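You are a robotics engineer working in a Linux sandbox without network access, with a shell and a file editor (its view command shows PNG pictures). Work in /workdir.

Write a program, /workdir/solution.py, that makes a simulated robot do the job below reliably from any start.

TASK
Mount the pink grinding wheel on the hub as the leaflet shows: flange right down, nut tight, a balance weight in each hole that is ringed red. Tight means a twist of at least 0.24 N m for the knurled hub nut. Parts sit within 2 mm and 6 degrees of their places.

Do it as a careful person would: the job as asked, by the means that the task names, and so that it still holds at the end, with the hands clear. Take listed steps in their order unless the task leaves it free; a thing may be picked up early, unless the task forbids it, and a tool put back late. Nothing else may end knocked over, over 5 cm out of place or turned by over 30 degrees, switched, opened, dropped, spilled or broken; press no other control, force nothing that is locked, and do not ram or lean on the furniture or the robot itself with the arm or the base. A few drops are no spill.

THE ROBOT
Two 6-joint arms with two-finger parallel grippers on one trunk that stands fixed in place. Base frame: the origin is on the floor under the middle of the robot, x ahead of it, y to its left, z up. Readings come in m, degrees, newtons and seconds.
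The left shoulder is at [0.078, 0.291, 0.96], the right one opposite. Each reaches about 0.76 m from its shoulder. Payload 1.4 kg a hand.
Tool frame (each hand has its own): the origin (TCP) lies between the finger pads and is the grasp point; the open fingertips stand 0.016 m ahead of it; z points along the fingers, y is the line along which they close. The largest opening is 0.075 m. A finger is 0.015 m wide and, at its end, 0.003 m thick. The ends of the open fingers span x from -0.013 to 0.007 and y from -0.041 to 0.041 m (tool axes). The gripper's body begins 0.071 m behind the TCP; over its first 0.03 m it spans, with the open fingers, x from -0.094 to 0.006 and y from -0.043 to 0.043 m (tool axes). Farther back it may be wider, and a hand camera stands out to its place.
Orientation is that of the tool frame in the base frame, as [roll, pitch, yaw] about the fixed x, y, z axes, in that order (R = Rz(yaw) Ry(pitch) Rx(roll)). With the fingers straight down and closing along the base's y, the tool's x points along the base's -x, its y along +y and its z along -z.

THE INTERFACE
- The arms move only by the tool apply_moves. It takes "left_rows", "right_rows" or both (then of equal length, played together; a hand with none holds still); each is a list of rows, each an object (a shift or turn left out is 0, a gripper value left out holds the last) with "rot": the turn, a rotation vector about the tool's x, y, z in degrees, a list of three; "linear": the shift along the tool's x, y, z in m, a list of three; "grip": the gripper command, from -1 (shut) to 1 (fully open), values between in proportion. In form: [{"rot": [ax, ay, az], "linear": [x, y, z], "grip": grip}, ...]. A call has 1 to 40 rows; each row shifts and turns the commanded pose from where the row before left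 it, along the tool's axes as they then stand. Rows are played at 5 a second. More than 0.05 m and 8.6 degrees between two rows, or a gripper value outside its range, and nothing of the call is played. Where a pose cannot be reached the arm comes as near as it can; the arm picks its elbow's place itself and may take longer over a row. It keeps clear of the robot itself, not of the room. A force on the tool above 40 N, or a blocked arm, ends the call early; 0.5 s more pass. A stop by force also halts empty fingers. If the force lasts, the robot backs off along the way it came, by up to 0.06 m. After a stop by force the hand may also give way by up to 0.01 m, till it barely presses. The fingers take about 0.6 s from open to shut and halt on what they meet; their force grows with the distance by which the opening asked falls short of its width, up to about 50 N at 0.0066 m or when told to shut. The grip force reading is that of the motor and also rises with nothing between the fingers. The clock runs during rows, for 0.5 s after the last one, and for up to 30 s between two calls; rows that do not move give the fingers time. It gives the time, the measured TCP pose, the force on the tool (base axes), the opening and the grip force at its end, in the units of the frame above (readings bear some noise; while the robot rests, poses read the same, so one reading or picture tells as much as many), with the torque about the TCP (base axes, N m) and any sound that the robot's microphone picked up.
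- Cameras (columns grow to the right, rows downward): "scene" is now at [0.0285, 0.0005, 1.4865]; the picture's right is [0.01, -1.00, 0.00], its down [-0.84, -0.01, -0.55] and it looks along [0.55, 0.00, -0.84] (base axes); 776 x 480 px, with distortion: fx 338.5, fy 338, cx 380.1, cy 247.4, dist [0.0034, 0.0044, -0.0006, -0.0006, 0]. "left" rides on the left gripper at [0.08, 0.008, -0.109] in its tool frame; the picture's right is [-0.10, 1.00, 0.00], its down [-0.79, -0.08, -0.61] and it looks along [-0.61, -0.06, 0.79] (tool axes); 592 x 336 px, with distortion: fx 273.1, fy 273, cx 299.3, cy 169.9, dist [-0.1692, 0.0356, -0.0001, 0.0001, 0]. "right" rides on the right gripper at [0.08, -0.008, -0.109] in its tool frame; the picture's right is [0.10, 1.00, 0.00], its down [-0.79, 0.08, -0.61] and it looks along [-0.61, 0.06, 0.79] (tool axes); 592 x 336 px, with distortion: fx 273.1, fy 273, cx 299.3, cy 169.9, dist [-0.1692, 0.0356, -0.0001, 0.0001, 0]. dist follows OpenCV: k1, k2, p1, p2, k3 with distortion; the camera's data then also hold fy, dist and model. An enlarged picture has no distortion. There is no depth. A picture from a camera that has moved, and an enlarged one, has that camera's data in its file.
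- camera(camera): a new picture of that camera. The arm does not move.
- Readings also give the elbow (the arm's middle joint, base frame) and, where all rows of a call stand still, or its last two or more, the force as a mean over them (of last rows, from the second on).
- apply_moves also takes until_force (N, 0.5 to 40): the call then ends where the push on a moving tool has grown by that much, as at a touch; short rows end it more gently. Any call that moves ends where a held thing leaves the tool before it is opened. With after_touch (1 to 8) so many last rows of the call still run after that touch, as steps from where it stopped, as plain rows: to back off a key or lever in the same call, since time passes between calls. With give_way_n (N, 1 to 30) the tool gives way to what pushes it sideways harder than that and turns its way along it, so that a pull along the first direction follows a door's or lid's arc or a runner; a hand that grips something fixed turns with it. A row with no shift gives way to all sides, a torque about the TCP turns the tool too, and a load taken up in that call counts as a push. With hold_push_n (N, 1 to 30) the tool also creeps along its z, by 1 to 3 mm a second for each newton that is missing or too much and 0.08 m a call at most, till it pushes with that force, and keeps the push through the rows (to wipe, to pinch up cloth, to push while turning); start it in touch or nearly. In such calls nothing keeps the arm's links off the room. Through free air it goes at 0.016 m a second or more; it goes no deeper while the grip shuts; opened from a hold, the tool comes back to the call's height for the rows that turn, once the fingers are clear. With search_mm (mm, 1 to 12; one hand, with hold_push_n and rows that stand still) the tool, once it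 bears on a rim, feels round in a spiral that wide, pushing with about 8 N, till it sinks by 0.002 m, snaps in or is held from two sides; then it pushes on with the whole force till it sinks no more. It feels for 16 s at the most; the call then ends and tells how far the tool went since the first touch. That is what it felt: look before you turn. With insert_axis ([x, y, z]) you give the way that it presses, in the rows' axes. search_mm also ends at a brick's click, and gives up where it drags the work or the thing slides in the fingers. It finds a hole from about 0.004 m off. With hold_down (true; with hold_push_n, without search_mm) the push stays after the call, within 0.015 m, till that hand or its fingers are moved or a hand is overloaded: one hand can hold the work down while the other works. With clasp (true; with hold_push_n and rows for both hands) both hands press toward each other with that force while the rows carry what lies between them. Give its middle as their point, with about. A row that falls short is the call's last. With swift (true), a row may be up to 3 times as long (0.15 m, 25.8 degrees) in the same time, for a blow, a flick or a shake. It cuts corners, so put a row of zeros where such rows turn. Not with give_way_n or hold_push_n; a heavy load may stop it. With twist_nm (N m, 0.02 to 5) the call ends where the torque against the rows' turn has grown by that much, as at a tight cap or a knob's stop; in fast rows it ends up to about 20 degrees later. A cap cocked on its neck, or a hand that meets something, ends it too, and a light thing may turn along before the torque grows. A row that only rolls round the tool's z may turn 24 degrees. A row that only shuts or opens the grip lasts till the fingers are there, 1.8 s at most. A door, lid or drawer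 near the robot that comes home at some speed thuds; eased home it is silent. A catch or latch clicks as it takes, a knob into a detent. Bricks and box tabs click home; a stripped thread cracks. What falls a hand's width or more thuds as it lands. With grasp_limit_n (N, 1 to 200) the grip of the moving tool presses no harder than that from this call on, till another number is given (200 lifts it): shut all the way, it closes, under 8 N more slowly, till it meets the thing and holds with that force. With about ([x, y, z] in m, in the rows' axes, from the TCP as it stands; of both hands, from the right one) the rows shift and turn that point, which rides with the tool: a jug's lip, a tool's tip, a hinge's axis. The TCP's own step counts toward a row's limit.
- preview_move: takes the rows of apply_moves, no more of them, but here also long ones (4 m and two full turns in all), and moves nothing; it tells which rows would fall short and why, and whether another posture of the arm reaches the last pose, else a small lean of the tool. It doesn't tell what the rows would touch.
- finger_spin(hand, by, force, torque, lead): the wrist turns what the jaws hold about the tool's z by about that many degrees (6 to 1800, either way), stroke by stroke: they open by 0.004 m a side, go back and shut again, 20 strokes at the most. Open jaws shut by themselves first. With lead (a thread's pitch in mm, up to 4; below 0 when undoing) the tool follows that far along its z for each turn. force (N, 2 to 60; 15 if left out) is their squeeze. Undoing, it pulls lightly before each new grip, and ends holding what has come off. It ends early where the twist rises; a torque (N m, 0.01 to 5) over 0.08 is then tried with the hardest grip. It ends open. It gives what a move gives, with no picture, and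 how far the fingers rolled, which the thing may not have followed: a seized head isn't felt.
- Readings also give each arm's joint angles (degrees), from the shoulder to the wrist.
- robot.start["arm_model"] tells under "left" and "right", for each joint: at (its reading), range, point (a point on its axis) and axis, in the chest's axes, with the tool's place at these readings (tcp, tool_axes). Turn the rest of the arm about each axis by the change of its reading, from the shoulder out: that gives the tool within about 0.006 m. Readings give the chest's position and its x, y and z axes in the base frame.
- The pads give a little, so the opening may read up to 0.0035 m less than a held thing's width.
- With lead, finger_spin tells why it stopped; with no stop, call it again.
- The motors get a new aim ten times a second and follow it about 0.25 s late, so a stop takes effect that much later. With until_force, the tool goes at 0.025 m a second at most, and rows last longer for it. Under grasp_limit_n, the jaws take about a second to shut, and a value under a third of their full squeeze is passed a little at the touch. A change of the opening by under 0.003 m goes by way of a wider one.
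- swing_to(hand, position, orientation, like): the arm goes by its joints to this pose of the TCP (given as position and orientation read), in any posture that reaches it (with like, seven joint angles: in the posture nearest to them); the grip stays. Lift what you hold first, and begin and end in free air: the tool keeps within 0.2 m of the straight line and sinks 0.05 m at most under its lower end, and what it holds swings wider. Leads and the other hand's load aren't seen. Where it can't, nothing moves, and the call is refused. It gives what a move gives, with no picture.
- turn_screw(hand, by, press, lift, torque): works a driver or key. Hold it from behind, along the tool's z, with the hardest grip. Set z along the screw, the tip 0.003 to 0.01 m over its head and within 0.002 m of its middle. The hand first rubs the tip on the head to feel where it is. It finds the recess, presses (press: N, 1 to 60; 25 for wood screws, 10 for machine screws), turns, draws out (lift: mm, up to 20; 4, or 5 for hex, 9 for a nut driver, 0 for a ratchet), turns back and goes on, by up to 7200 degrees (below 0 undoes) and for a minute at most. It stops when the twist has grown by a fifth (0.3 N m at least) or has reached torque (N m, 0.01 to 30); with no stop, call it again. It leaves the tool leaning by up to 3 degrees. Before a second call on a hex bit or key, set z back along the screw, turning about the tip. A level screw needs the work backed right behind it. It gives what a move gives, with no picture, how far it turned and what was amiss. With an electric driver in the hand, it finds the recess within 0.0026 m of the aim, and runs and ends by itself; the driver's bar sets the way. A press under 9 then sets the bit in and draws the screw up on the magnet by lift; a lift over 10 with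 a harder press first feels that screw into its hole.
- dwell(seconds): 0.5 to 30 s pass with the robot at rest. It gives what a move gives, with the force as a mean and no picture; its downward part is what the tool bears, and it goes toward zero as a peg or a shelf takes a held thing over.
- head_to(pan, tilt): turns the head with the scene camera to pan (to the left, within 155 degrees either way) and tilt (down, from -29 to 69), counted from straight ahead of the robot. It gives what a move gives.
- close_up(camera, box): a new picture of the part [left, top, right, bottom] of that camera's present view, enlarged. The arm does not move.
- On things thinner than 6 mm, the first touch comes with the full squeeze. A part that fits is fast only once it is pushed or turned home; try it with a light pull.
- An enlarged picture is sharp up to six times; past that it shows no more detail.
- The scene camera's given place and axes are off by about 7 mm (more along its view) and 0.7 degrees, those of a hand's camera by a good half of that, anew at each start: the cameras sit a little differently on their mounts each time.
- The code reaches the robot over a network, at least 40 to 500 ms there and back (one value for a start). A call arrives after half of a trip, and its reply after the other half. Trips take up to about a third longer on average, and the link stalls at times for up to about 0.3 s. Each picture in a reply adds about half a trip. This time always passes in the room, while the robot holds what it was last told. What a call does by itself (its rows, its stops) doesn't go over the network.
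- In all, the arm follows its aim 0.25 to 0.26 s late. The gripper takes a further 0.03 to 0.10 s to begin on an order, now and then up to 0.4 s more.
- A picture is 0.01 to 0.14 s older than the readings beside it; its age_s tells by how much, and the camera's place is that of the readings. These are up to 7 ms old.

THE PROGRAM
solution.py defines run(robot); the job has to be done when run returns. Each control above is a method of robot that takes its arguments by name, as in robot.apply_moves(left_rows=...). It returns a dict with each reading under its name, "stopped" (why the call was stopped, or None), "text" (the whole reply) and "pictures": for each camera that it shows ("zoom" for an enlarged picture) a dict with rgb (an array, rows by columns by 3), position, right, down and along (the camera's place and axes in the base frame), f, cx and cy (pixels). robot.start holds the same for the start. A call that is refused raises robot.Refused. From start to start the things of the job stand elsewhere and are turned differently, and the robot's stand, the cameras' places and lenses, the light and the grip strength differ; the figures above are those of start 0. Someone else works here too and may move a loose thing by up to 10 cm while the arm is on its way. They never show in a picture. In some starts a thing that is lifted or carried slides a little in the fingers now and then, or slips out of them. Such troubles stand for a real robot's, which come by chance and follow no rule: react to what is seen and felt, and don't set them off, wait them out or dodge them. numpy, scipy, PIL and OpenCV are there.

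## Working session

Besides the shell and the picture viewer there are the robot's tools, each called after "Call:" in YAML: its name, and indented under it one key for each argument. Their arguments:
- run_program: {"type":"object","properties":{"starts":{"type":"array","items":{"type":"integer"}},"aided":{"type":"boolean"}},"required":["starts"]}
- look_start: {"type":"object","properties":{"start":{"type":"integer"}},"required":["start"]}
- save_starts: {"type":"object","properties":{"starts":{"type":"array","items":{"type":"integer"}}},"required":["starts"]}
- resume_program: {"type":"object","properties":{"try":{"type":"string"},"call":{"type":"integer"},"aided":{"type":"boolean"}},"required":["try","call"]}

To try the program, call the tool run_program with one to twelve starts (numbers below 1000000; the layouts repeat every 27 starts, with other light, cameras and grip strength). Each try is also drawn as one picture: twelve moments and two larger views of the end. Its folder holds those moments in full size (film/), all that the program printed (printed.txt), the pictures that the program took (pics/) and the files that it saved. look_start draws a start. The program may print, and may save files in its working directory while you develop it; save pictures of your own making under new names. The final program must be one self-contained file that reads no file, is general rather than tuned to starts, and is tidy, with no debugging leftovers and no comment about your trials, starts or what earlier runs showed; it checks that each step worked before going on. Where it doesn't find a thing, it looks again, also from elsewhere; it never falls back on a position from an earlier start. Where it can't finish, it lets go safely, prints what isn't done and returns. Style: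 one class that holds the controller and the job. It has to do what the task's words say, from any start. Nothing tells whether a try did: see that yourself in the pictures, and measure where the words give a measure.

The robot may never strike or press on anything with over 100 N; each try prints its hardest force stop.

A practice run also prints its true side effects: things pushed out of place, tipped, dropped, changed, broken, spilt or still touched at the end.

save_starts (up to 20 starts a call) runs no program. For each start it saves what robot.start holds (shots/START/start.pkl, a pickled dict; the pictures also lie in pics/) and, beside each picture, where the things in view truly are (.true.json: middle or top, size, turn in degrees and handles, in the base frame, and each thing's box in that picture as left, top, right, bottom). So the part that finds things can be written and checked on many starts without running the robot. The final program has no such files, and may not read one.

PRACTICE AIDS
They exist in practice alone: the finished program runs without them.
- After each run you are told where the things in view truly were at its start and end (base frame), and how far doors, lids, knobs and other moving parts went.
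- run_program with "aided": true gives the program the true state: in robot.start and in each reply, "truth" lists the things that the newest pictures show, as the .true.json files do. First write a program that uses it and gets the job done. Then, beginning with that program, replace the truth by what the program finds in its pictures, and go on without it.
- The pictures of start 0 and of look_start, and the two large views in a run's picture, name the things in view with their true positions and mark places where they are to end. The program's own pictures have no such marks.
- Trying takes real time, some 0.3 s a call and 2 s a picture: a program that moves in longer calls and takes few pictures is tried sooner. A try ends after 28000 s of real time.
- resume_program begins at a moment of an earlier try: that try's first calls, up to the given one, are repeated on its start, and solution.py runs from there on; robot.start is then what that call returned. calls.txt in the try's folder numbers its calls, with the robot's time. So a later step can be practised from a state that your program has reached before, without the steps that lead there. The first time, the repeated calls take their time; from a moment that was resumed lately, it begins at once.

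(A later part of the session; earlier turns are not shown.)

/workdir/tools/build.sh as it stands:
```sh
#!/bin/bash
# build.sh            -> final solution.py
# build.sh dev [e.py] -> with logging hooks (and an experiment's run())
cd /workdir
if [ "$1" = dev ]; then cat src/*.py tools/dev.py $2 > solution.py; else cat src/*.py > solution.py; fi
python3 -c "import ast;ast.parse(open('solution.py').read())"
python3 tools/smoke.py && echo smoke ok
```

```bash
cd /workdir; cat src/d_class.py src/i_job.py
```

```text
# ---------------------------------------------------------------- the job

PARTS = ('wheel', 'flange', 'nut', 'first weight', 'second weight')
# The blobs that betray a part: their colours and radii, their height, and how far off its axis.
CUES = dict(hub=({BLUE: 0.05}, 0.02, 0.05), wheel=({BLUE: 0.035}, 0.074, 0.05),
            flange=({RED: 0.006, STEEL: 0.03}, 0.01, 0.04), nut=({BLUE: 0.015}, 0.012, 0.015),
            weight=({YELLOW: 0.007}, 0.015, 0.012))
# Colour that tells a part from things of like outline, where on it that shows, and how strongly.
PROOFS = dict(wheel=(RED, [(0.05, 0, 0), (0, 0.05, 0), (-0.05, 0, 0), (0, -0.05, 0)], 0.2),
              weight=(YELLOW, [(0, 0, 0.015)], 0.7))
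CRADLE = shape([(0, [(70, -74), (70, -30)])])    # from the middle of the wheel standing in it
LEDGES = [(0.068, 0.078), (0.038, 0.088)]    # radius and top of the mounted wheel and flange
BENCH_HEIGHT = 0.75    # where the search for the hub begins
MATCHED = 0.45    # least share of a shape's edges that counts as seeing it
GLIMPSED = 0.35    # the same for a part at the fingers, which the arm may half hide

# By part: the height of its origin above the bench when mounted, and its weight.
SEATS = dict(wheel=0.07, flange=0.078, nut=0.1, weight=0.081)
WEIGHTS = dict(wheel=4.2, flange=4.1, nut=0.6, weight=0.2)
# The width that is gripped, and the openings that go round it and that let go of it.
# 'ring' is a wheel that has fallen over: it is gripped between its bore and its rim.
# 'disc' is a flange that has fallen upside down: it is pinched at its rim.
WIDTHS = dict(wheel=0.016, ring=0.049, flange=0.033, disc=0.012, nut=0.031, weight=0.012)
OPENINGS = dict(wheel=0.044, ring=0.068, flange=0.05, disc=0.03, nut=0.048, weight=0.034)
RELEASES = dict(wheel=0.044, ring=0.055, flange=0.046, disc=0.055, nut=0.044, weight=0.02)
# The rims that a part passes on its way down: how far above its seat it meets each,
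# how far towards the flat it keeps there, and how well it has to be lined up (millimetres).
RIMS = dict(wheel=[(55.3, 0, 2), (15.5, 0, 0.6)], flange=[(39.3, 1.2, 0.8), (21, 0.3, 0.6)],
            nut=[(17.3, 0, 0.5)], weight=[(7, 0, 0.45)])
PAST = 2.3    # below a rim, where its chamfer ends
# Heights above the seat: where the hand aims, where it may let go, and where a part counts as on.
DEPTHS = dict(wheel=(6, 10, 4), flange=(-4, 2, 2.3), nut=(5, 10.5, 12), weight=(-3, 4, 2.5))
TWIST = 0.38    # newton metres, safely above the 0.24 that count as tight
IDLE_TWIST = 0.15    # about what the joints' friction alone makes the torque read
MOST_TURNS = 12
STRAINED, UNSAFE = 50, 300    # costs of a plan
MOST_TRIES = 8    # for each part


def kind(name):
    return name.split()[-1]


def grasps(manner, lying=False):
    """Tool poses in a part's frame, by turn about the part and by lean; the cost of each lean."""
    turns = turn('z', np.arange(0, 360, 2.5 if manner == 'wheel' else 7.5)[:, None])
    if manner == 'ring':
        leans, sides = np.tile(np.arange(15, 56, 5), 2), np.repeat([-0.0375, 0.0375], 9)
        pads = [shift(0, side, 0.0045) for side in sides]
        return turns @ pads @ leaning(0, leans) @ shift(0.002, 0, -0.01), ((leans - 25) / 15) ** 2
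    if manner == 'wheel':
        leans = np.arange(-45, 46, 7.5)
        rim = (turns @ shift(-0.044) @ turn('z', leans) @ turn('y', 90) @ turn('z', 90)
               @ shift(0.002, 0, -0.0165))
        return np.vstack([rim, turn('x', 180) @ rim]), (leans / 40) ** 2
    leans = np.arange(-50, 101, 5.0)
    cos, sin = np.cos(np.radians(leans)), np.abs(np.sin(np.radians(leans)))
    # The fingertips' corners keep above the part's foot, and off the bench under a lying part.
    heights = dict(flange=12, nut=3.5, weight=10.5 - lying)[manner] + 6.5 * cos + 7 * sin
    backs = lying * np.sign(leans) * (4.5 - 6.5 * sin - 7 * np.abs(cos))
    pads = [shift(back / 1000, 0, height / 1000) for back, height in zip(backs, heights)]
    blind = np.exp((leans - 50) / 2) * (manner != 'flange')    # the camera sees the holes edge on
    return (turns @ pads @ leaning(0, leans) @ shift(0.002, 0, -0.01),
            ((leans - 15) / 20) ** 2 + blind)


class WheelMounter:
    """Controller and job. A step that fails raises RuntimeError and is tried afresh."""

    def __init__(self, robot):
        self.robot = robot
        self.troubles = RuntimeError, ValueError, cv2.error, robot.Refused
        self.arms = [self.describe(name) for name in ('left', 'right')]
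        self.note(robot.start)
        for arm in self.arms:
            arm.command = inverse(arm, arm.reading)
            arm.lens = as_view(robot.start['pictures'][arm.name], arm.reading)
        self.scene = as_view(robot.start['pictures']['scene'])
        self.pan = 0
        self.shapes = {name: SHAPES[kind(name)] for name in ('hub', *PARTS)}
        self.poses = {}
        self.mounted = []
        self.ringed = []
        self.threaded = self.tight = False    # the nut
        self.jams = dict(wheel=0, flange=0)
        self.bench = BENCH_HEIGHT
        self.cradle = []
        self.clutter = []

    def describe(self, name):
        start = self.robot.start
        points = np.add(start['arm_model'][name]['point'], start['chest position'])
        return SimpleNamespace(
            name=name, base=np.r_[points[0, :2], points[1, 2]],
            zero=np.zeros(6), stand=np.eye(4), sightings=[],    # true pose against readings
            offset=np.eye(4),    # stand, as corrected by the latest look
            bias=np.zeros(6), friction=np.array([0.45, 1.3, 0.9, 1.4, 1.2, 1.05]),    # in degrees
            doubt=np.tile(np.eye(2) * 0.1, (6, 1, 1)),    # covariance of bias and friction
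            kick=np.zeros((2, 6)),    # learnt extra for a tap, backwards and forwards
            engaged=False,    # whether the fingers have gone round a part and not yet backed out
            origin=None,    # offset, hold and the part's pose when it was picked up
            manner=None,    # how the part is gripped: as its kind is, or as a ring
            held=None, hold=np.eye(4))    # the part in the hand, and its pose in the tool frame

    # ------------------------------------------------------------ moving

    def note(self, reply):
        self.state = reply
        for arm in self.arms:
            arm.reading = shift(*reply[arm.name + '_position'])
            angles = reply[arm.name + '_orientation']
            arm.reading[:3, :3] = Rotation.from_euler('xyz', angles, degrees=True).as_matrix()

    @staticmethod
    def joints(arm):
        motors = inverse(arm, arm.reading)
        return motors - BACKLASH * np.tanh((arm.command - motors) / 0.15)

    def opening(self, arm):
        return self.state[arm.name + '_grip_width']

    def tool(self, arm, joints=None):
        """Where the tool truly is, now or at the given joint readings."""
        joints = self.joints(arm) if joints is None else joints
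        return arm.offset @ forward(arm, joints + arm.zero)

    @staticmethod
    def joints_for(arm, pose):
        return inverse(arm, inv(arm.offset) @ pose) - arm.zero

    @staticmethod
    def sag(arm, joints, push=0):
        """How far the command must lie off the joints to hold them there, pushing down so hard."""
        load = (WEIGHTS[kind(arm.held)] if arm.held else 0) - push
        return arm.bias + load * np.degrees(jacobian(arm, joints, arm.hold)[2]) * SOFTNESS

    @staticmethod
    def lag(arm, joints):
        """How far friction keeps moving joints behind; the shoulder's grows with the reach."""
        return arm.friction * (1, max(50 + joints[1], 40) / 80, 1, 1, 1, 1)

    def nearest_joints(self, arm, pose):
        """Joint angles for a pose; at the arm's limits, its position counts before its turn."""
        def misfit(joints):
            return np.r_[gap(self.tool(arm, joints) @ arm.hold, goal) * (50, 50, 50, 1, 1, 0.5),
                         100 * min(pedestal_gap(arm, joints) - 0.012, 0)]

        sag, spare = self.sag(arm, self.joints(arm)), arm.friction + 1
        low, high = LOWEST - sag + spare, HIGHEST - sag - spare
        exact, goal = self.joints_for(arm, pose), pose @ arm.hold
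        start = np.clip(self.joints(arm) if np.isnan(exact).any() else exact, low, high)
        return least_squares(misfit, start, bounds=(low, high)).x

    def play(self, arm, commands, **options):
        """Sends one row for each of the commanded joint angles; gives why it stopped, if it did."""
        commands = np.vstack([arm.command, commands])
        # A call that ends far from its command counts as blocked, so friction bears part of a load.
        commands[-1, 1:4] += max(-self.sag(arm, commands[-1])[1:4].sum() - 8, 0) / 3
        commands[1:] = np.clip(commands[1:], LOWEST + 0.5, HIGHEST - 0.5)
        poses = forward(arm, commands)
        steps = [gap(np.eye(4), inv(a) @ b) for a, b in zip(poses, poses[1:])]
        rows = [dict(linear=step[:3].tolist(), rot=np.degrees(step[3:]).tolist()) for step in steps]
        if any(norm(row['linear']) > 0.049 or norm(row['rot']) > 8.5 for row in rows):
            options['swift'] = True
        for first in range(0, len(rows), 40):
            options[arm.name + '_rows'] = rows[first:first + 40]
            self.note(self.robot.apply_moves(**options))
            fell_short = 'out of reach' in self.state['text']
            stopped = self.state['stopped'] or ('out of reach' if fell_short else None)
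            if stopped:
                break
        arm.command = commands[-1]
        lost = arm.held and self.opening(arm) < 0.004 and self.unload(arm)
        if stopped:
            self.take_command(arm)
        if lost:
            raise RuntimeError(f'the {lost} slipped out of the fingers')
        return stopped

    def take_command(self, arm):
        """After a stop, makes the commanded pose a known one again."""
        joints = self.joints(arm)
        arm.command = np.clip(joints + self.sag(arm, joints), LOWEST + 0.5, HIGHEST - 0.5)
        pose = forward(arm, arm.command)
        angles = Rotation.from_matrix(pose[:3, :3]).as_euler('xyz', degrees=True)
        with suppress(self.robot.Refused):
            self.note(self.robot.swing_to(hand=arm.name, position=pose[:3, 3].tolist(),
                                          orientation=angles.tolist(),
                                          like=self.state[arm.name + '_joint angles']))

    @staticmethod
    def pace(arm, commands, speed):
        """Rows that run the command through the given joint angles at an even pace."""
        commands = np.vstack([arm.command, commands])
        fine = np.vstack([np.linspace(a, b, 12) for a, b in zip(commands, commands[1:])])
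        poses = forward(arm, fine)
        steps = np.array([gap(a, b) for a, b in zip(poses, poses[1:])])
        way = np.maximum(norm(steps[:, :3], axis=1) / 0.035, norm(steps[:, 3:], axis=1) / 0.13)
        way = np.r_[0, np.cumsum(np.maximum(way, np.abs(np.diff(fine, axis=0)).max(1) / 9))]
        marks = np.linspace(0, way[-1], int(way[-1] / speed) + 3)[1:]
        return list(np.transpose([np.interp(marks, way, joint) for joint in fine.T]))

    def lead(self, arm, path):
        """Commands that keep ahead of a path by what friction holds back, and the last ways."""
        commands, ways = [], np.zeros(6)
        for a, b in zip(path, path[1:]):
            ways = np.where(np.abs(b - a) > 0.1, np.sign(b - a), ways)
            commands += [at + self.sag(arm, at) + self.lag(arm, at) * ways for at in (a, b)]
        return commands, ways

    def follow(self, arm, path, speed=1.0):
        """Takes the joints along a path through free air and leaves them at ease."""
        path = np.vstack([self.joints(arm), path])
        for share in (1, 0.4):
            commands, ways = self.lead(arm, path)
            rows = self.pace(arm, commands, speed * share)
            stopped = self.play(arm, rows + rows[-1:] * 2 + [path[-1] + self.sag(arm, path[-1])])
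            if not stopped or np.abs(path[-1] - self.joints(arm)).max() < 3:
                return self.learn(arm, path, ways, rows[-1])
            distances = norm(path - self.joints(arm), axis=1)
            leg = (distances[:-1] + distances[1:] - norm(np.diff(path, axis=0), axis=1)).argmin()
            path = np.vstack([self.joints(arm), path[leg + 1:]])
        raise RuntimeError(f'the {arm.name} arm was {stopped}')

    def learn(self, arm, path, ways, command):
        """Updates bias and friction from how far the joints stayed behind at the end of a path."""
        joints = self.joints(arm)
        lag = self.lag(arm, joints) * ways
        change = min(0.01 + 0.001 * np.ptp(path, axis=0).sum(), 0.08)
        arm.doubt += np.diag([1 if arm.held else 0.2, 0.1]) * change
        surprises = np.clip(command - joints - self.sag(arm, joints) - lag, -1, 1)
        for j in np.flatnonzero(ways):
            row, surprise = np.array([1, lag[j] / arm.friction[j]]), surprises[j]
            if ((joints[j] - path[:, j]) * ways[j]).max() < 0.3:    # it never broke loose
                surprise = ways[j] * max(surprise * ways[j] - 0.3, 0)
            gain = arm.doubt[j] @ row / (row @ arm.doubt[j] @ row + 0.2)
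            arm.bias[j] = np.clip(arm.bias[j] + gain[0] * surprise, -2, 2)
            arm.friction[j] = np.clip(arm.friction[j] + gain[1] * surprise, 0.2, 2.5)
            arm.doubt[j] -= np.outer(gain, row @ arm.doubt[j])

    def tap(self, arm, step):
        """Moves stuck joints by a fraction of a degree with one short pulse of the command."""
        before, ways = self.joints(arm), np.sign(step)
        side = np.int32(step > 0), np.arange(6)
        rest = before + self.sag(arm, before)
        pulse = ways * (1.4 * self.lag(arm, before) + arm.kick[side]) + 2.2 * step
        parts = [pulse * group for group in np.repeat(np.eye(2), 3, 1)]    # the wrist goes last
        rows = [rest + on * part for part in parts if part.any() for on in (1, 0, 0)]
        self.play(arm, [rest] + rows, swift=True)
        missed = (step - self.joints(arm) + before) * ways
        stuck = missed > 0.8 * np.abs(step)
        arm.kick[side] = np.clip(arm.kick[side] + np.clip(1.2 * missed + 0.15 * stuck, -0.4, 0.4),
                                 -1, 2.5)

    def settle(self, arm, goal, across, upward=1.5, angle=2.0, look=None):
        """Brings the held part, or else the tool, within these millimetres and degrees of goal."""
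        scale = np.sqrt(belief((across, across, upward), angle))
        if arm.held:    # what counts is where a dip will take it
            scale[:2, 2] = self.dip_step(arm, 1000 / across)[1][:2]
        learnt = arm.bias.copy(), arm.friction.copy(), arm.kick.copy()
        first = inv(arm.offset) @ goal
        for count in range(20):
            if look:
                look()
            if norm((inv(arm.offset) @ goal - first)[:3, 3]) > 0.025:
                raise RuntimeError(f'the work moves away from the {arm.name} hand')
            joints, weighting = self.joints(arm), scale / max(1, count / 10)
            error = weighting @ gap(self.tool(arm) @ arm.hold, goal)
            slopes = weighting @ jacobian(arm, joints + arm.zero, arm.hold)
            step = self.easiest_step(slopes, error, joints + self.sag(arm, joints), arm.friction)
            if np.abs(error).max() < 1 or not step.any():
                break
            if np.abs(step).max() > 1.2:
                self.follow(arm, joints + step * (np.abs(step) > 0.4), 0.4)
            else:
                self.tap(arm, step)
        else:    # a hand that rests on something tells nothing about its joints
            arm.bias, arm.friction, arm.kick = learnt
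        if np.abs(error[:3]).max() > 4:
            raise RuntimeError(f'the {arm.name} hand does not get into place')

    @staticmethod
    def easiest_step(slopes, error, joints, lag):
        """The joint step that cancels an error with the fewest and the finest joints."""
        options = []
        for used in np.ndindex(*[2] * 6):
            part = slopes * used
            step = np.linalg.solve(part.T @ part + np.eye(6) * 0.05, part.T @ error)
            scatter = norm(part, axis=0) * (ROUGHNESS + 0.15 * np.minimum(np.abs(step), 1))
            command = joints + step + np.sign(step) * (lag + 0.5)
            if not ((command > HIGHEST) & (step > 0) | (command < LOWEST) & (step < 0)).any():
                left = np.abs(error - part @ step)
                cost = np.hypot(norm(left), norm(scatter)) + 4 * max(left.max() - 1, 0)
                options.append((cost, step))
        return min(options, key=lambda option: option[0])[1]

    def line(self, arm, pose):
        """Joint angles along the straight line from the tool to a pose."""
        start = self.tool(arm)
        step = gap(start, pose)
        shares = np.linspace(0, 1, int(norm(step[:3]) / 0.04) + 2)[1:]
        return [self.nearest_joints(arm, moved(start, step * share)) for share in shares]

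    def straight(self, arm, pose):
        self.follow(arm, self.line(arm, pose), 0.4)

    def dip_step(self, arm, depth):
        """The shoulder's turn that lowers the held part by depth, and the shift that it gives."""
        slope = jacobian(arm, self.joints(arm) + arm.zero, arm.hold)[:3, 1]
        return -depth / slope[2], -depth * slope / slope[2]

    def dip(self, arm, depth):
        """Lowers or lifts by the shoulder alone, so that friction keeps the other joints put."""
        joints, command = self.joints(arm), arm.command.copy()
        command[1] = (joints + self.sag(arm, joints) + np.sign(depth) * self.lag(arm, joints))[1]
        command[1] += self.dip_step(arm, depth)[0]
        self.play(arm, self.pace(arm, command, 0.1) + [command])

    def work_in(self, arm, goal, push=0):
        """Presses the held part towards a pose, wiggling the joints so that nothing sticks."""
        start, end = self.joints(arm), self.nearest_joints(arm, goal @ inv(arm.hold))
        rows = np.arange(1, 31)[:, None]
        wiggle = np.sin(2 * np.pi * (rows / (5, 1, 7.5, 6, 6, 5) + (0, 0.25, 0, 0, 0.25, 0.25)))
        fading = np.clip(np.minimum(rows, 30 - rows) / 4, 0, 1)
        self.play(arm, start + (end - start) * np.minimum(rows / 18, 1) + self.sag(arm, end, push)
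                  + 1.3 * self.lag(arm, end) * wiggle * fading)

    def ease(self, arm):
        """Takes all push off the arm where it stands."""
        joints = self.joints(arm)
        self.play(arm, self.pace(arm, joints + self.sag(arm, joints), 0.3))

    def room(self, arm, joints, opening, without, doubt=0):
        """How far the arm and its load stay from all things but one, at each set of joint angles.

        With doubt, points count as that much closer for each metre from the fingers' ends.
        """
        def slack(points):
            return doubt * np.clip(norm(points, axis=-1) - 0.04, 0, 0.08)

        tools, hand = self.tool(arm, joints), hand_points(opening)
        if arm.held:
            hand = np.vstack([hand, carry(arm.hold, part_points(self.shapes[arm.held]))])
        posts, spikes = [(0, 0, 9, self.bench), PEDESTAL, *self.clutter], []
        for name in self.poses.keys() - {without}:
            posts += posts_of(self.shapes[name], self.poses[name])
            if name not in ('wheel', 'flange'):    # slim enough to get between the hand's points
                spikes += list(carry(self.poses[name], part_points(self.shapes[name])[-24::4]))
        spikes = carry(inv(tools), np.reshape(spikes, (-1, 3)))
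        forearm = carry(arm.offset @ forearm_end(arm, joints + arm.zero), FOREARM_POINTS)
        return np.min([clearance(carry(tools, hand), posts, slack(hand)),
                       clearance(forearm, posts, 0.045),
                       (hand_distance(spikes, opening) - slack(spikes)).min(-1, initial=1)], 0)

    def travel(self, arm, goal):
        """Goes to joint angles by the lowest way that keeps hand and load clear of things."""
        start, raises = self.joints(arm), np.array(list(np.ndindex(6, 6)))
        paths = np.array([[start, start + RAISE * a, goal + RAISE * b, goal] for a, b in raises])
        fine = np.hstack([np.linspace(paths[:, i], paths[:, i + 1], count, axis=1)
                          for i, count in enumerate((5, 30, 5))])
        room = self.room(arm, fine, self.opening(arm), arm.held)
        wanted = np.minimum(room[0, 0] + 0.001 * norm(fine - start, axis=2),
                            room[0, -1] + 0.001 * norm(fine - goal, axis=2))
        best = (1000 * (np.minimum(wanted, 0.04) - room).max(1) + raises.sum(1)).argmin()
        self.follow(arm, paths[best][[False, *(raises[best] > 0), True]], 0.7 if arm.held else 1)

    def park(self, arm):
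        aside = np.array([np.sign(arm.base[1]) * 50, -5, 85, 80, 0, 0])
        if np.abs(self.joints(arm) - aside).max() > 8:
            self.travel(arm, aside)
        self.take_command(arm)    # a stop of the other arm resets this one's command too
        arm.offset = arm.stand

    def grip(self, arm, opening, force=200):
        """Sets the opening; at zero the fingers shut with at most that force."""
        rows = [dict(grip=min(opening / 0.0375 - 1, 1)), {}]
        self.note(self.robot.apply_moves(**{arm.name + '_rows': rows}, grasp_limit_n=force))


    # ------------------------------------------------------------ the job

    def advance(self, name, tries):
        """Does the next thing that a part needs."""
        for arm in self.arms:
            if not arm.sightings:
                self.calibrate(arm)
        if name not in self.poses:
            self.search(name)
        if name == 'nut' and self.threaded:
            return self.screw()
        span = min(0.015 + 0.005 * tries, 0.04)
        if name == 'flange' and tilt(self.poses[name]) > 135:
            return self.turn_over(span)
        away = (self.poses[name] - self.seat(name))[:3, 3] * 1000
        if name in ('wheel', 'flange') and norm(away) < RIMS[name][-1][0] - 2:
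            self.jams[name] += 1
            if self.jams[name] % 3:    # every third time it is taken off and put on anew
                return self.press_home(name)
        if name == 'first weight':
            self.pair_weights()
        on_bench = self.poses[name][2, 3] < self.bench + 0.06
        manners = ['wheel', 'ring'] if name == 'wheel' and on_bench else [kind(name)]
        cost, manner, arm, grasp, end = min(self.plan(name, manner) for manner in manners)
        if name == 'flange' and on_bench and cost > STRAINED:
            effort, hand, tools = self.plan_slide()
            if effort < min(cost, UNSAFE):
                return self.press(hand, name, 0, *tools)
        if cost > UNSAFE:
            raise RuntimeError(f'there is no safe way to grip the {name}')
        self.pick(arm, name, manner, grasp, span)
        try:
            self.deliver(arm, end)
        except RuntimeError:
            if not arm.held or self.on_hub(arm):
                raise
            self.deliver(arm, end)    # a second go is safer than putting it back

    def let_go(self, arm):
        """Frees a hand after a failed step; its load stays on the hub or goes back where it was."""
        if arm.held and self.on_hub(arm):
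            self.release(arm)
        elif arm.held:
            arm.offset, arm.hold, pose = arm.origin
            self.set_down(arm, pose)
        elif arm.engaged:
            arm.engaged = False    # if it can't back out, it leaves upwards
            self.grip(arm, max(self.opening(arm), min(self.opening(arm) + 0.015, 0.044)))
            self.back_out(arm)

    def give_up(self):
        for arm in self.arms:
            with suppress(*self.troubles):
                self.let_go(arm)
                self.park(arm)
            if arm.held:
                print(f'The {arm.name} hand finds no safe place for the {arm.held} and keeps it.')
        print(f'Not done: mounting the {", the ".join(PARTS[len(self.mounted):])}.')

    def work(self):
        """Looks how far the job has got and does the next step, till all parts are on."""
        tries = dict.fromkeys(PARTS, 0)
        while len(self.mounted) < len(PARTS):
            name = PARTS[len(self.mounted)]
            if tries[name] > MOST_TRIES:
                return self.give_up()
            tries[name] += 1
            try:
                for arm in self.arms:
                    self.let_go(arm)
                self.survey()
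                for name in PARTS[len(self.mounted):][:1]:
                    if tries[name] <= MOST_TRIES:
                        self.advance(name, tries[name])
            except self.troubles as problem:
                print(f'While mounting the {name}: {problem}.')
        print('Done: wheel, flange, nut and both weights are mounted.')


def run(robot):
    WheelMounter(robot).work()
```

```bash
cd /workdir; tools/build.sh; cp solution.py backup/solution_083clean.py; cat tools/dev.py; cat tools/sm.py; ls runs | tail -30
```

```text
smoke ok

# ======== dev hooks
import pickle,time,traceback,os
np.set_printoptions(precision=2,suppress=True,linewidth=200)
_LOG=[None];_N=[0];_M=[None];_FITS=[]
def log(*a):
    if _LOG[0] is None: _LOG[0]=open('log.txt','w')
    print(f'[{_N[0]} t{_M[0].state["t"] if _M[0] else 0}]',*a,file=_LOG[0],flush=True)
def mm(step): return np.r_[step[:3]*1000,np.degrees(step[3:])].round(1)
class _Count:
    def __init__(s,r): s.r=r;s.start=r.start;s.Refused=r.Refused
    def __getattr__(s,n):
        def f(**k):
            _N[0]+=1
            r=getattr(s.r,n)(**k)
            extra=[l for l in r.get('text','').split('\n') if l and not l.startswith(('t:','stops so','left_','right_','chest','head pan','left joints','right joints'))]
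            if extra and n not in('close_up','camera'): log('TEXT',n,extra)
            if r.get('truth'): s.truth=r['truth']
            return r
        return f
_init=WheelMounter.__init__
def _i(self,robot):
    _LOG[0]=None;_N[0]=0;_init(self,_Count(robot));_M[0]=self
WheelMounter.__init__=_i
_locate=locate
def locate(views,body,guesses,span,prior,others=()):
    r=_locate(views,body,guesses,span,prior,others)
    nm=([k for k,v in _M[0].shapes.items() if v is body]+['x'])[0].split()[-1]
    log('  fit',nm,'q %.2f'%r[1],'d',mm(gap(guesses[0],r[0])),'at',(r[0][:3,3]*1000).round(1),'tilt %.1f'%tilt(r[0]))
    ims=[]
    for v in views:
        im=v['rgb'][...,::-1].copy()
        for P,c in((guesses[0],(255,0,255)),(r[0],(0,255,0))):
            for u,w in outline(v,body,P,others)[1][::(3 if c[0] else 1)]:
                if 0<=u<im.shape[1]-1 and 0<=w<im.shape[0]-1: im[int(w):int(w)+2,int(u):int(u)+2]=c
        ims.append(cv2.resize(im,(592,336)) if len(views)>1 else im)
    cv2.imwrite('fit%04d_%s.jpg'%(_N[0],nm),np.hstack(ims))
    if KEEP: pickle.dump(([{k:x for k,x in v.items() if k not in('toned','edges')} for v in views],body,guesses,span,prior,others),open('fit%04d_%s.pkl'%(_N[0],nm),'wb'))
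    return r
KEEP=False
def _wrap(name,after=None,before=None):
    f=getattr(WheelMounter,name,None)
    if f is None: return
    def g(self,*a,**k):
        b=before(self,*a,**k) if before else None
        r=f(self,*a,**k)
        if after: after(self,r,b,*a,**k)
        return r
    setattr(WheelMounter,name,g)
_wrap('tap',lambda s,r,b,arm,step:log('    tap',step,'got',s.joints(arm)-b),lambda s,arm,step:s.joints(arm))
_wrap('follow',lambda s,r,b,arm,path,*a,**k:log('    follow',arm.name[0],len(np.atleast_2d(path)),s.joints(arm).round(0),'err',s.joints(arm)-np.atleast_2d(path)[-1],'bias',arm.bias.round(1),'lag',arm.friction.round(1)))
_wrap('settle',lambda s,r,b,arm,goal,*a,**k:log('  settle',_N[0]-b,'calls, left',mm(gap(s.tool(arm)@arm.hold,goal))),lambda *a,**k:_N[0])
def _sight(s,r,b,arm):
    r=s.tool(arm)@arm.hold;S=s.seat(arm.held);log('  SIGHT from seat',mm(gap(S,r))[:3],'axis',np.degrees(r[:2,2]*np.sign(r[2,2])-S[:2,2]).round(1),'yaw %.1f'%heading(inv(S)@r))
_wrap('sight',_sight)
_wrap('dip',lambda s,r,b,arm,d:log('    dip',d,'got',s.joints(arm)-b,'lead',arm.command-s.joints(arm)-s.sag(arm,s.joints(arm))),lambda s,arm,d:s.joints(arm))
_wrap('work_in',lambda s,r,b,arm,*d:log('    work_in',d[1:],'got',s.joints(arm)-b,'lead',arm.command-s.joints(arm)-s.sag(arm,s.joints(arm))),lambda s,arm,*d:s.joints(arm))
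_wrap('twist_to',lambda s,r,b,arm,p,*k:log('  TWIST',len(p),r if r is None else round(r,2),'Mz',s.state[arm.name+'_moment'][2],'nut h %.1f'%((s.poses['nut']-s.seat('nut'))[2,3]*1000)))
_wrap('seated',lambda s,r,b,n:log('SEATED',n,r))
_wrap('grip',lambda s,r,b,arm,*a,**k:log('  grip',a,s.opening(arm),s.state[arm.name+'_grasp_force']))
_wrap('reconcile',lambda s,r,b,arm,*a:log('  reconcile',arm.zero,arm.offset[:3,3]*1000,'res',[mm(gap(s.tool(arm,q)@x,p)) for q,x,p in arm.sightings]))
for _n in('survey','calibrate','pick','place','screw','set_down','release'):
    _wrap(_n,None,lambda s,*a,_n=_n,**k:log(_n.upper(),[getattr(x,'name',x) for x in a if not isinstance(x,np.ndarray)]))
def checkpoint(m,tag):
    pickle.dump({k:v for k,v in m.__dict__.items() if k not in('robot','state','troubles')},open(f'cp_{tag}.pkl','wb'));log('CHECKPOINT',tag)
def restore(robot,path,n=0):
    m=WheelMounter.__new__(WheelMounter);m.__dict__=pickle.load(open(path,'rb'));m.robot=_Count(robot);m.troubles=RuntimeError,robot.Refused;m.state=robot.start;_M[0]=m;_N[0]=n
    m.__dict__.setdefault('pan',0);m.__dict__.setdefault('jams',dict(wheel=0,flange=0))
    for a in m.arms: a.__dict__.setdefault('manner',None)
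    for a in m.arms: a.__dict__.setdefault('friction',np.array([0.45, 1.3, 0.9, 1.4, 1.2, 1.05]))
    return m
def truth(m,cam='scene',names=('wheel','flange','nut','weight')):
    r=m.robot.camera(camera=cam);t=r.get('truth') or []
    t=t['things'] if isinstance(t,dict) else t
    for x in t:
        if x['name'].split()[-1] in names: log('TRUTH',x['name'],x['centre'],'yaw',x['yaw'],'tilt',x['tilt'])
def _cp(m,tag):
    d={k:v for k,v in m.__dict__.items() if k not in('robot','state','troubles')};d['state']={k:v for k,v in m.state.items() if k!='pictures'}
    pickle.dump(d,open(f'cp{_N[0]:04d}_{tag}.pkl','wb'))
_wrap('advance',None,lambda s,name,*a:_cp(s,name.split()[0]))
import re
_play=WheelMounter.play;_take=WheelMounter.take_command;_LAST=[None]
def _p(self,arm,commands,**o):
    _LAST[0]=np.vstack([arm.command,commands]);return _play(self,arm,commands,**o)
def _t(self,arm):
    import sys
    if sys._getframe(1).f_code.co_name=='park': return _take(self,arm)
    txt=self.state['text'];r=re.search(r'in row (\d+)',txt)
    if 'torque grew' not in txt:
        k=int(r.group(1)) if r else len(_LAST[0])-1
        log('  STOPPED at',self.joints(arm).round(1),'F',self.state[arm.name+'_wrist_force'],'rows',len(_LAST[0])-1,_LAST[0][max(k-2,0):k+1,1:4].round(1).tolist())
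    _take(self,arm)
    if 'torque grew' not in txt: log('  RESYNC at',self.joints(arm).round(1),'cmd',arm.command.round(1),'F',self.state[arm.name+'_wrist_force'])
WheelMounter.play=_p;WheelMounter.take_command=_t
def resume(robot):
    """Restores whichever saved checkpoint matches the present readings."""
    import glob
    def d(f):
        s=pickle.load(open(f,'rb')).get('state')
        return 1e9 if not s else abs(s['t']-robot.start['t'])/100+sum(norm(np.subtract(s[k],robot.start[k])) for k in('left_joint angles','right_joint angles'))
    f=min(glob.glob('/workdir/data/cp/s*_[0-9]*.pkl'),key=d)
    m=restore(robot,f,int(f.split('_')[-1][:-4]));log('RESUMED',f,d(f));return m
import json
_PL=[None]
_play2=WheelMounter.play
def _p2(self,arm,commands,**o):
    import sys
    before=self.joints(arm);c0=arm.command.copy();who=sys._getframe(1).f_code.co_name
    load=self.sag(arm,before)-arm.bias;held=arm.held;bias=arm.bias.copy();lag=arm.friction.copy()
    r=_play2(self,arm,commands,**o)
    if _PL[0] is None or _PL[0][1] is not self: _PL[0]=(open('plays.jsonl','w'),self)
    R=lambda x:np.round(x,3).tolist()
    print(json.dumps(dict(n=_N[0],who=who,arm=arm.name,before=R(before),c0=R(c0),cmds=R(np.atleast_2d(commands)),after=R(self.joints(arm)),held=held,load=R(self.sag(arm,self.joints(arm))-arm.bias),bias=R(bias),lag=R(lag),stopped=bool(r),eng=arm.engaged,F=self.state[arm.name+'_wrist_force'],M=self.state[arm.name+'_moment'])),file=_PL[0][0],flush=True)
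    return r
WheelMounter.play=_p2
def fresh(robot):
    """A new controller in the middle of an earlier try."""
    s=dict(pickle.load(open('/workdir/shots/0/start.pkl','rb')));s.update(robot.start)
    s['pictures']={c:robot.camera(camera=c)['pictures'][c] for c in('left','right','scene')}
    class W:
        start=s;Refused=robot.Refused
        def __getattr__(_,n): return getattr(robot,n)
    m=WheelMounter(W())
    for a in m.arms: _take(m,a)
    return m
def until(m,count,n=6,first=True):
    for i in range(n):
        try:
            if i or not first:
                for a in m.arms: m.let_go(a)
                m.survey()
            if len(m.mounted)>=count: break
            m.advance(PARTS[len(m.mounted)],1)
        except RuntimeError as p: log('PROBLEM',p)
    print(m.mounted)

def _insp(s,r,b,name):
    pose,down=r;q=_Q[0][1];p=_Q[0][0];S=s.seat(name);_,aside,height=(p-S)[:3,3]*1000
    log('INSPECT',name,'q %.2f aside %.1f height %.1f tilt %.1f yaw %.1f'%(q,aside,height,tilt(p),heading(inv(S)@p)))
_Q=[None];_refine=refine
def refine(*a,**k):
    _Q[0]=_refine(*a,**k);return _Q[0]
_wrap('inspect',_insp)
_PLANS=[]
_wrap('plan',lambda s,r,b,*a:_PLANS.append(r))
_wrap('plan_turning',lambda s,r,b:_PLANS.append((r[0],'disc',r[1],r[2],r[4]@inv(r[3])@inv(r[2]))))
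def _plan(s,arm,name,manner,grasp,span):
    cost,_,_,_,end=[p for p in _PLANS if p[3] is grasp][-1];_PLANS.clear()
    log('PLAN',name,'%.1f'%cost,arm.name,'lean %.0f'%(180-tilt(grasp)),s.joints_for(arm,s.poses[name]@grasp).round(),s.joints_for(arm,end@grasp).round(),end[:3,3]*1000)
_wrap('pick',None,_plan)
import builtins
def print(*a,**k):
    if 'file' not in k and _M[0]: log('PROBLEM' if str(a[0]).startswith('While') else 'SAID',' '.join(map(str,a)).split(': ')[-1])
    builtins.print(*a,**k)
def fresh_on(robot):
    """A new controller when the wheel is on already."""
    m=fresh(robot);H=m.shapes['hub'];m.shapes['hub']=dict(stacked(H,SHAPES['wheel'],70),mark=H['mark'])
    assert m.find('hub',m.overview(0));m.bench=m.poses['hub'][2,3]
    for a in m.arms: m.calibrate(a)
    m.shapes['hub']=H
    return m
def plan_capsize(m,rng,T=113,near=0.2):
    options,_=grasps('flange');leans=np.arange(-50,101,5.)
    taking=m.awkwardness('flange',m.poses['flange']@options,.05);best=None
    for _ in range(60):
        a,r=rng.uniform(0,6.28),rng.uniform(.1,near);P=m.poses['hub'][:3,3]+(r*np.cos(a),r*np.sin(a),0)
        if m.space('flange',P[None])[0]<.052 or P[0]<.36 or P[1]<-.2: continue
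        ways=[]
        for j in np.flatnonzero(abs(leans)>=35):
            E=shift(*P+(0,0,.065))@turn('z',np.arange(0,360,10))@turn('y',T*np.sign(leans[j]))
            g=m.awkwardness('flange',E@options[0,j],.05)
            for k in(0,1):
                i=taking[k,:,j].argmin();ways.append((taking[k,i,j]+g[k].min(),k,options[i,j],E[g[k].argmin()]@options[0,j]@inv(options[i,j])))
        w=min(ways,key=lambda w:w[0])
        if best is None or w[0]<best[0]: best=w
        if w[0]<25: break
    return best
def capsize(m,seed,**k):
    m.survey()
    for a in m.arms: m.calibrate(a)
    for _ in range(3):
        cost,side,grasp,end=plan_capsize(m,np.random.default_rng(seed),**k);arm=m.arms[side]
        _PLANS.append((cost,'flange',arm,grasp,end))
        try:
            m.pick(arm,"flange","flange",grasp,.02);m.lift(arm,m.bench+.07);m.travel(arm,m.nearest_joints(arm,shift(z=.06)@end@grasp));m.straight(arm,end@grasp);m.release(arm);m.park(arm);break
        except RuntimeError as p:
            log('HARNESS',p);m.let_go(arm);m.survey()
            if 'flange' not in m.poses or tilt(m.poses['flange'])>45: break
    _cp(m,'capsized')
# sm.py RUN : one compact line per stage for each start of a run
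import sys,glob,re
for d in sorted(glob.glob(f'/workdir/runs/{sys.argv[1]}_start*'),key=lambda d:int(d.split('start')[-1])):
    if len(sys.argv)>2 and d.split('start')[-1] not in sys.argv[2:]: continue
    out=[];cur='';tw=[]
    try: L=open(d+'/log.txt').read().split('\n')
    except OSError: continue
    for l in L:
        m=re.match(r'\[(\d+) t([\d.]+)\] +(.*)',l)
        if not m: continue
        n,t,x=m.groups();w=x.split()
        if w[0]=='PLAN':
            i=2 if 'weight' not in x else 3
            out.append(f'\n  #{n} {w[1][:2]} {w[i+1][0]}{w[i+3]} c{w[i]}:')
        elif w[0]=='SCREW': out.append(f'\n  #{n} screw:')
        elif w[0]=='TWIST': tw.append(w[2])
        elif w[0]=='settle' and not tw and int(w[1])>0: out.append('s'+w[1])
        elif w[0] in('dip','work_in','PLACE','SET_DOWN','RELEASE'): out.append({'dip':'d','work_in':'W','PLACE':'|','SET_DOWN':'|DOWN','RELEASE':'R'}[w[0]])
        elif w[0]=='INSPECT':
            if tw: out.append(f'{len(tw)}x ..'+' '.join(tw[-5:]));tw=[]
            i=w.index('q');out.append(f'<{w[1][:2]} {w[i+1][1:]} {w[i+3]} {w[i+5]}>')
        elif w[0]=='PROBLEM': out.append(f'\n  #{n} !! {x[8:]}')
        elif w[0]=='TEXT' and 'torque grew' not in x: out.append(f'(#{n} {x[18:90]})')
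    print('==',d.split('/')[-1],' '.join(out))
081_start164
081_start165
081_start166
081_start167
081_start168
081_start169
081_start170
081_start171
081_start172
081_start173
082_start174
082_start175
082_start176
082_start177
082_start178
082_start179
082_start180
082_start181
082_start182
082_start183
082_start184
082_start185
083_start120
083_start125
083_start131
083_start138
083_start168
083_start177
083_start181
083_start185
```

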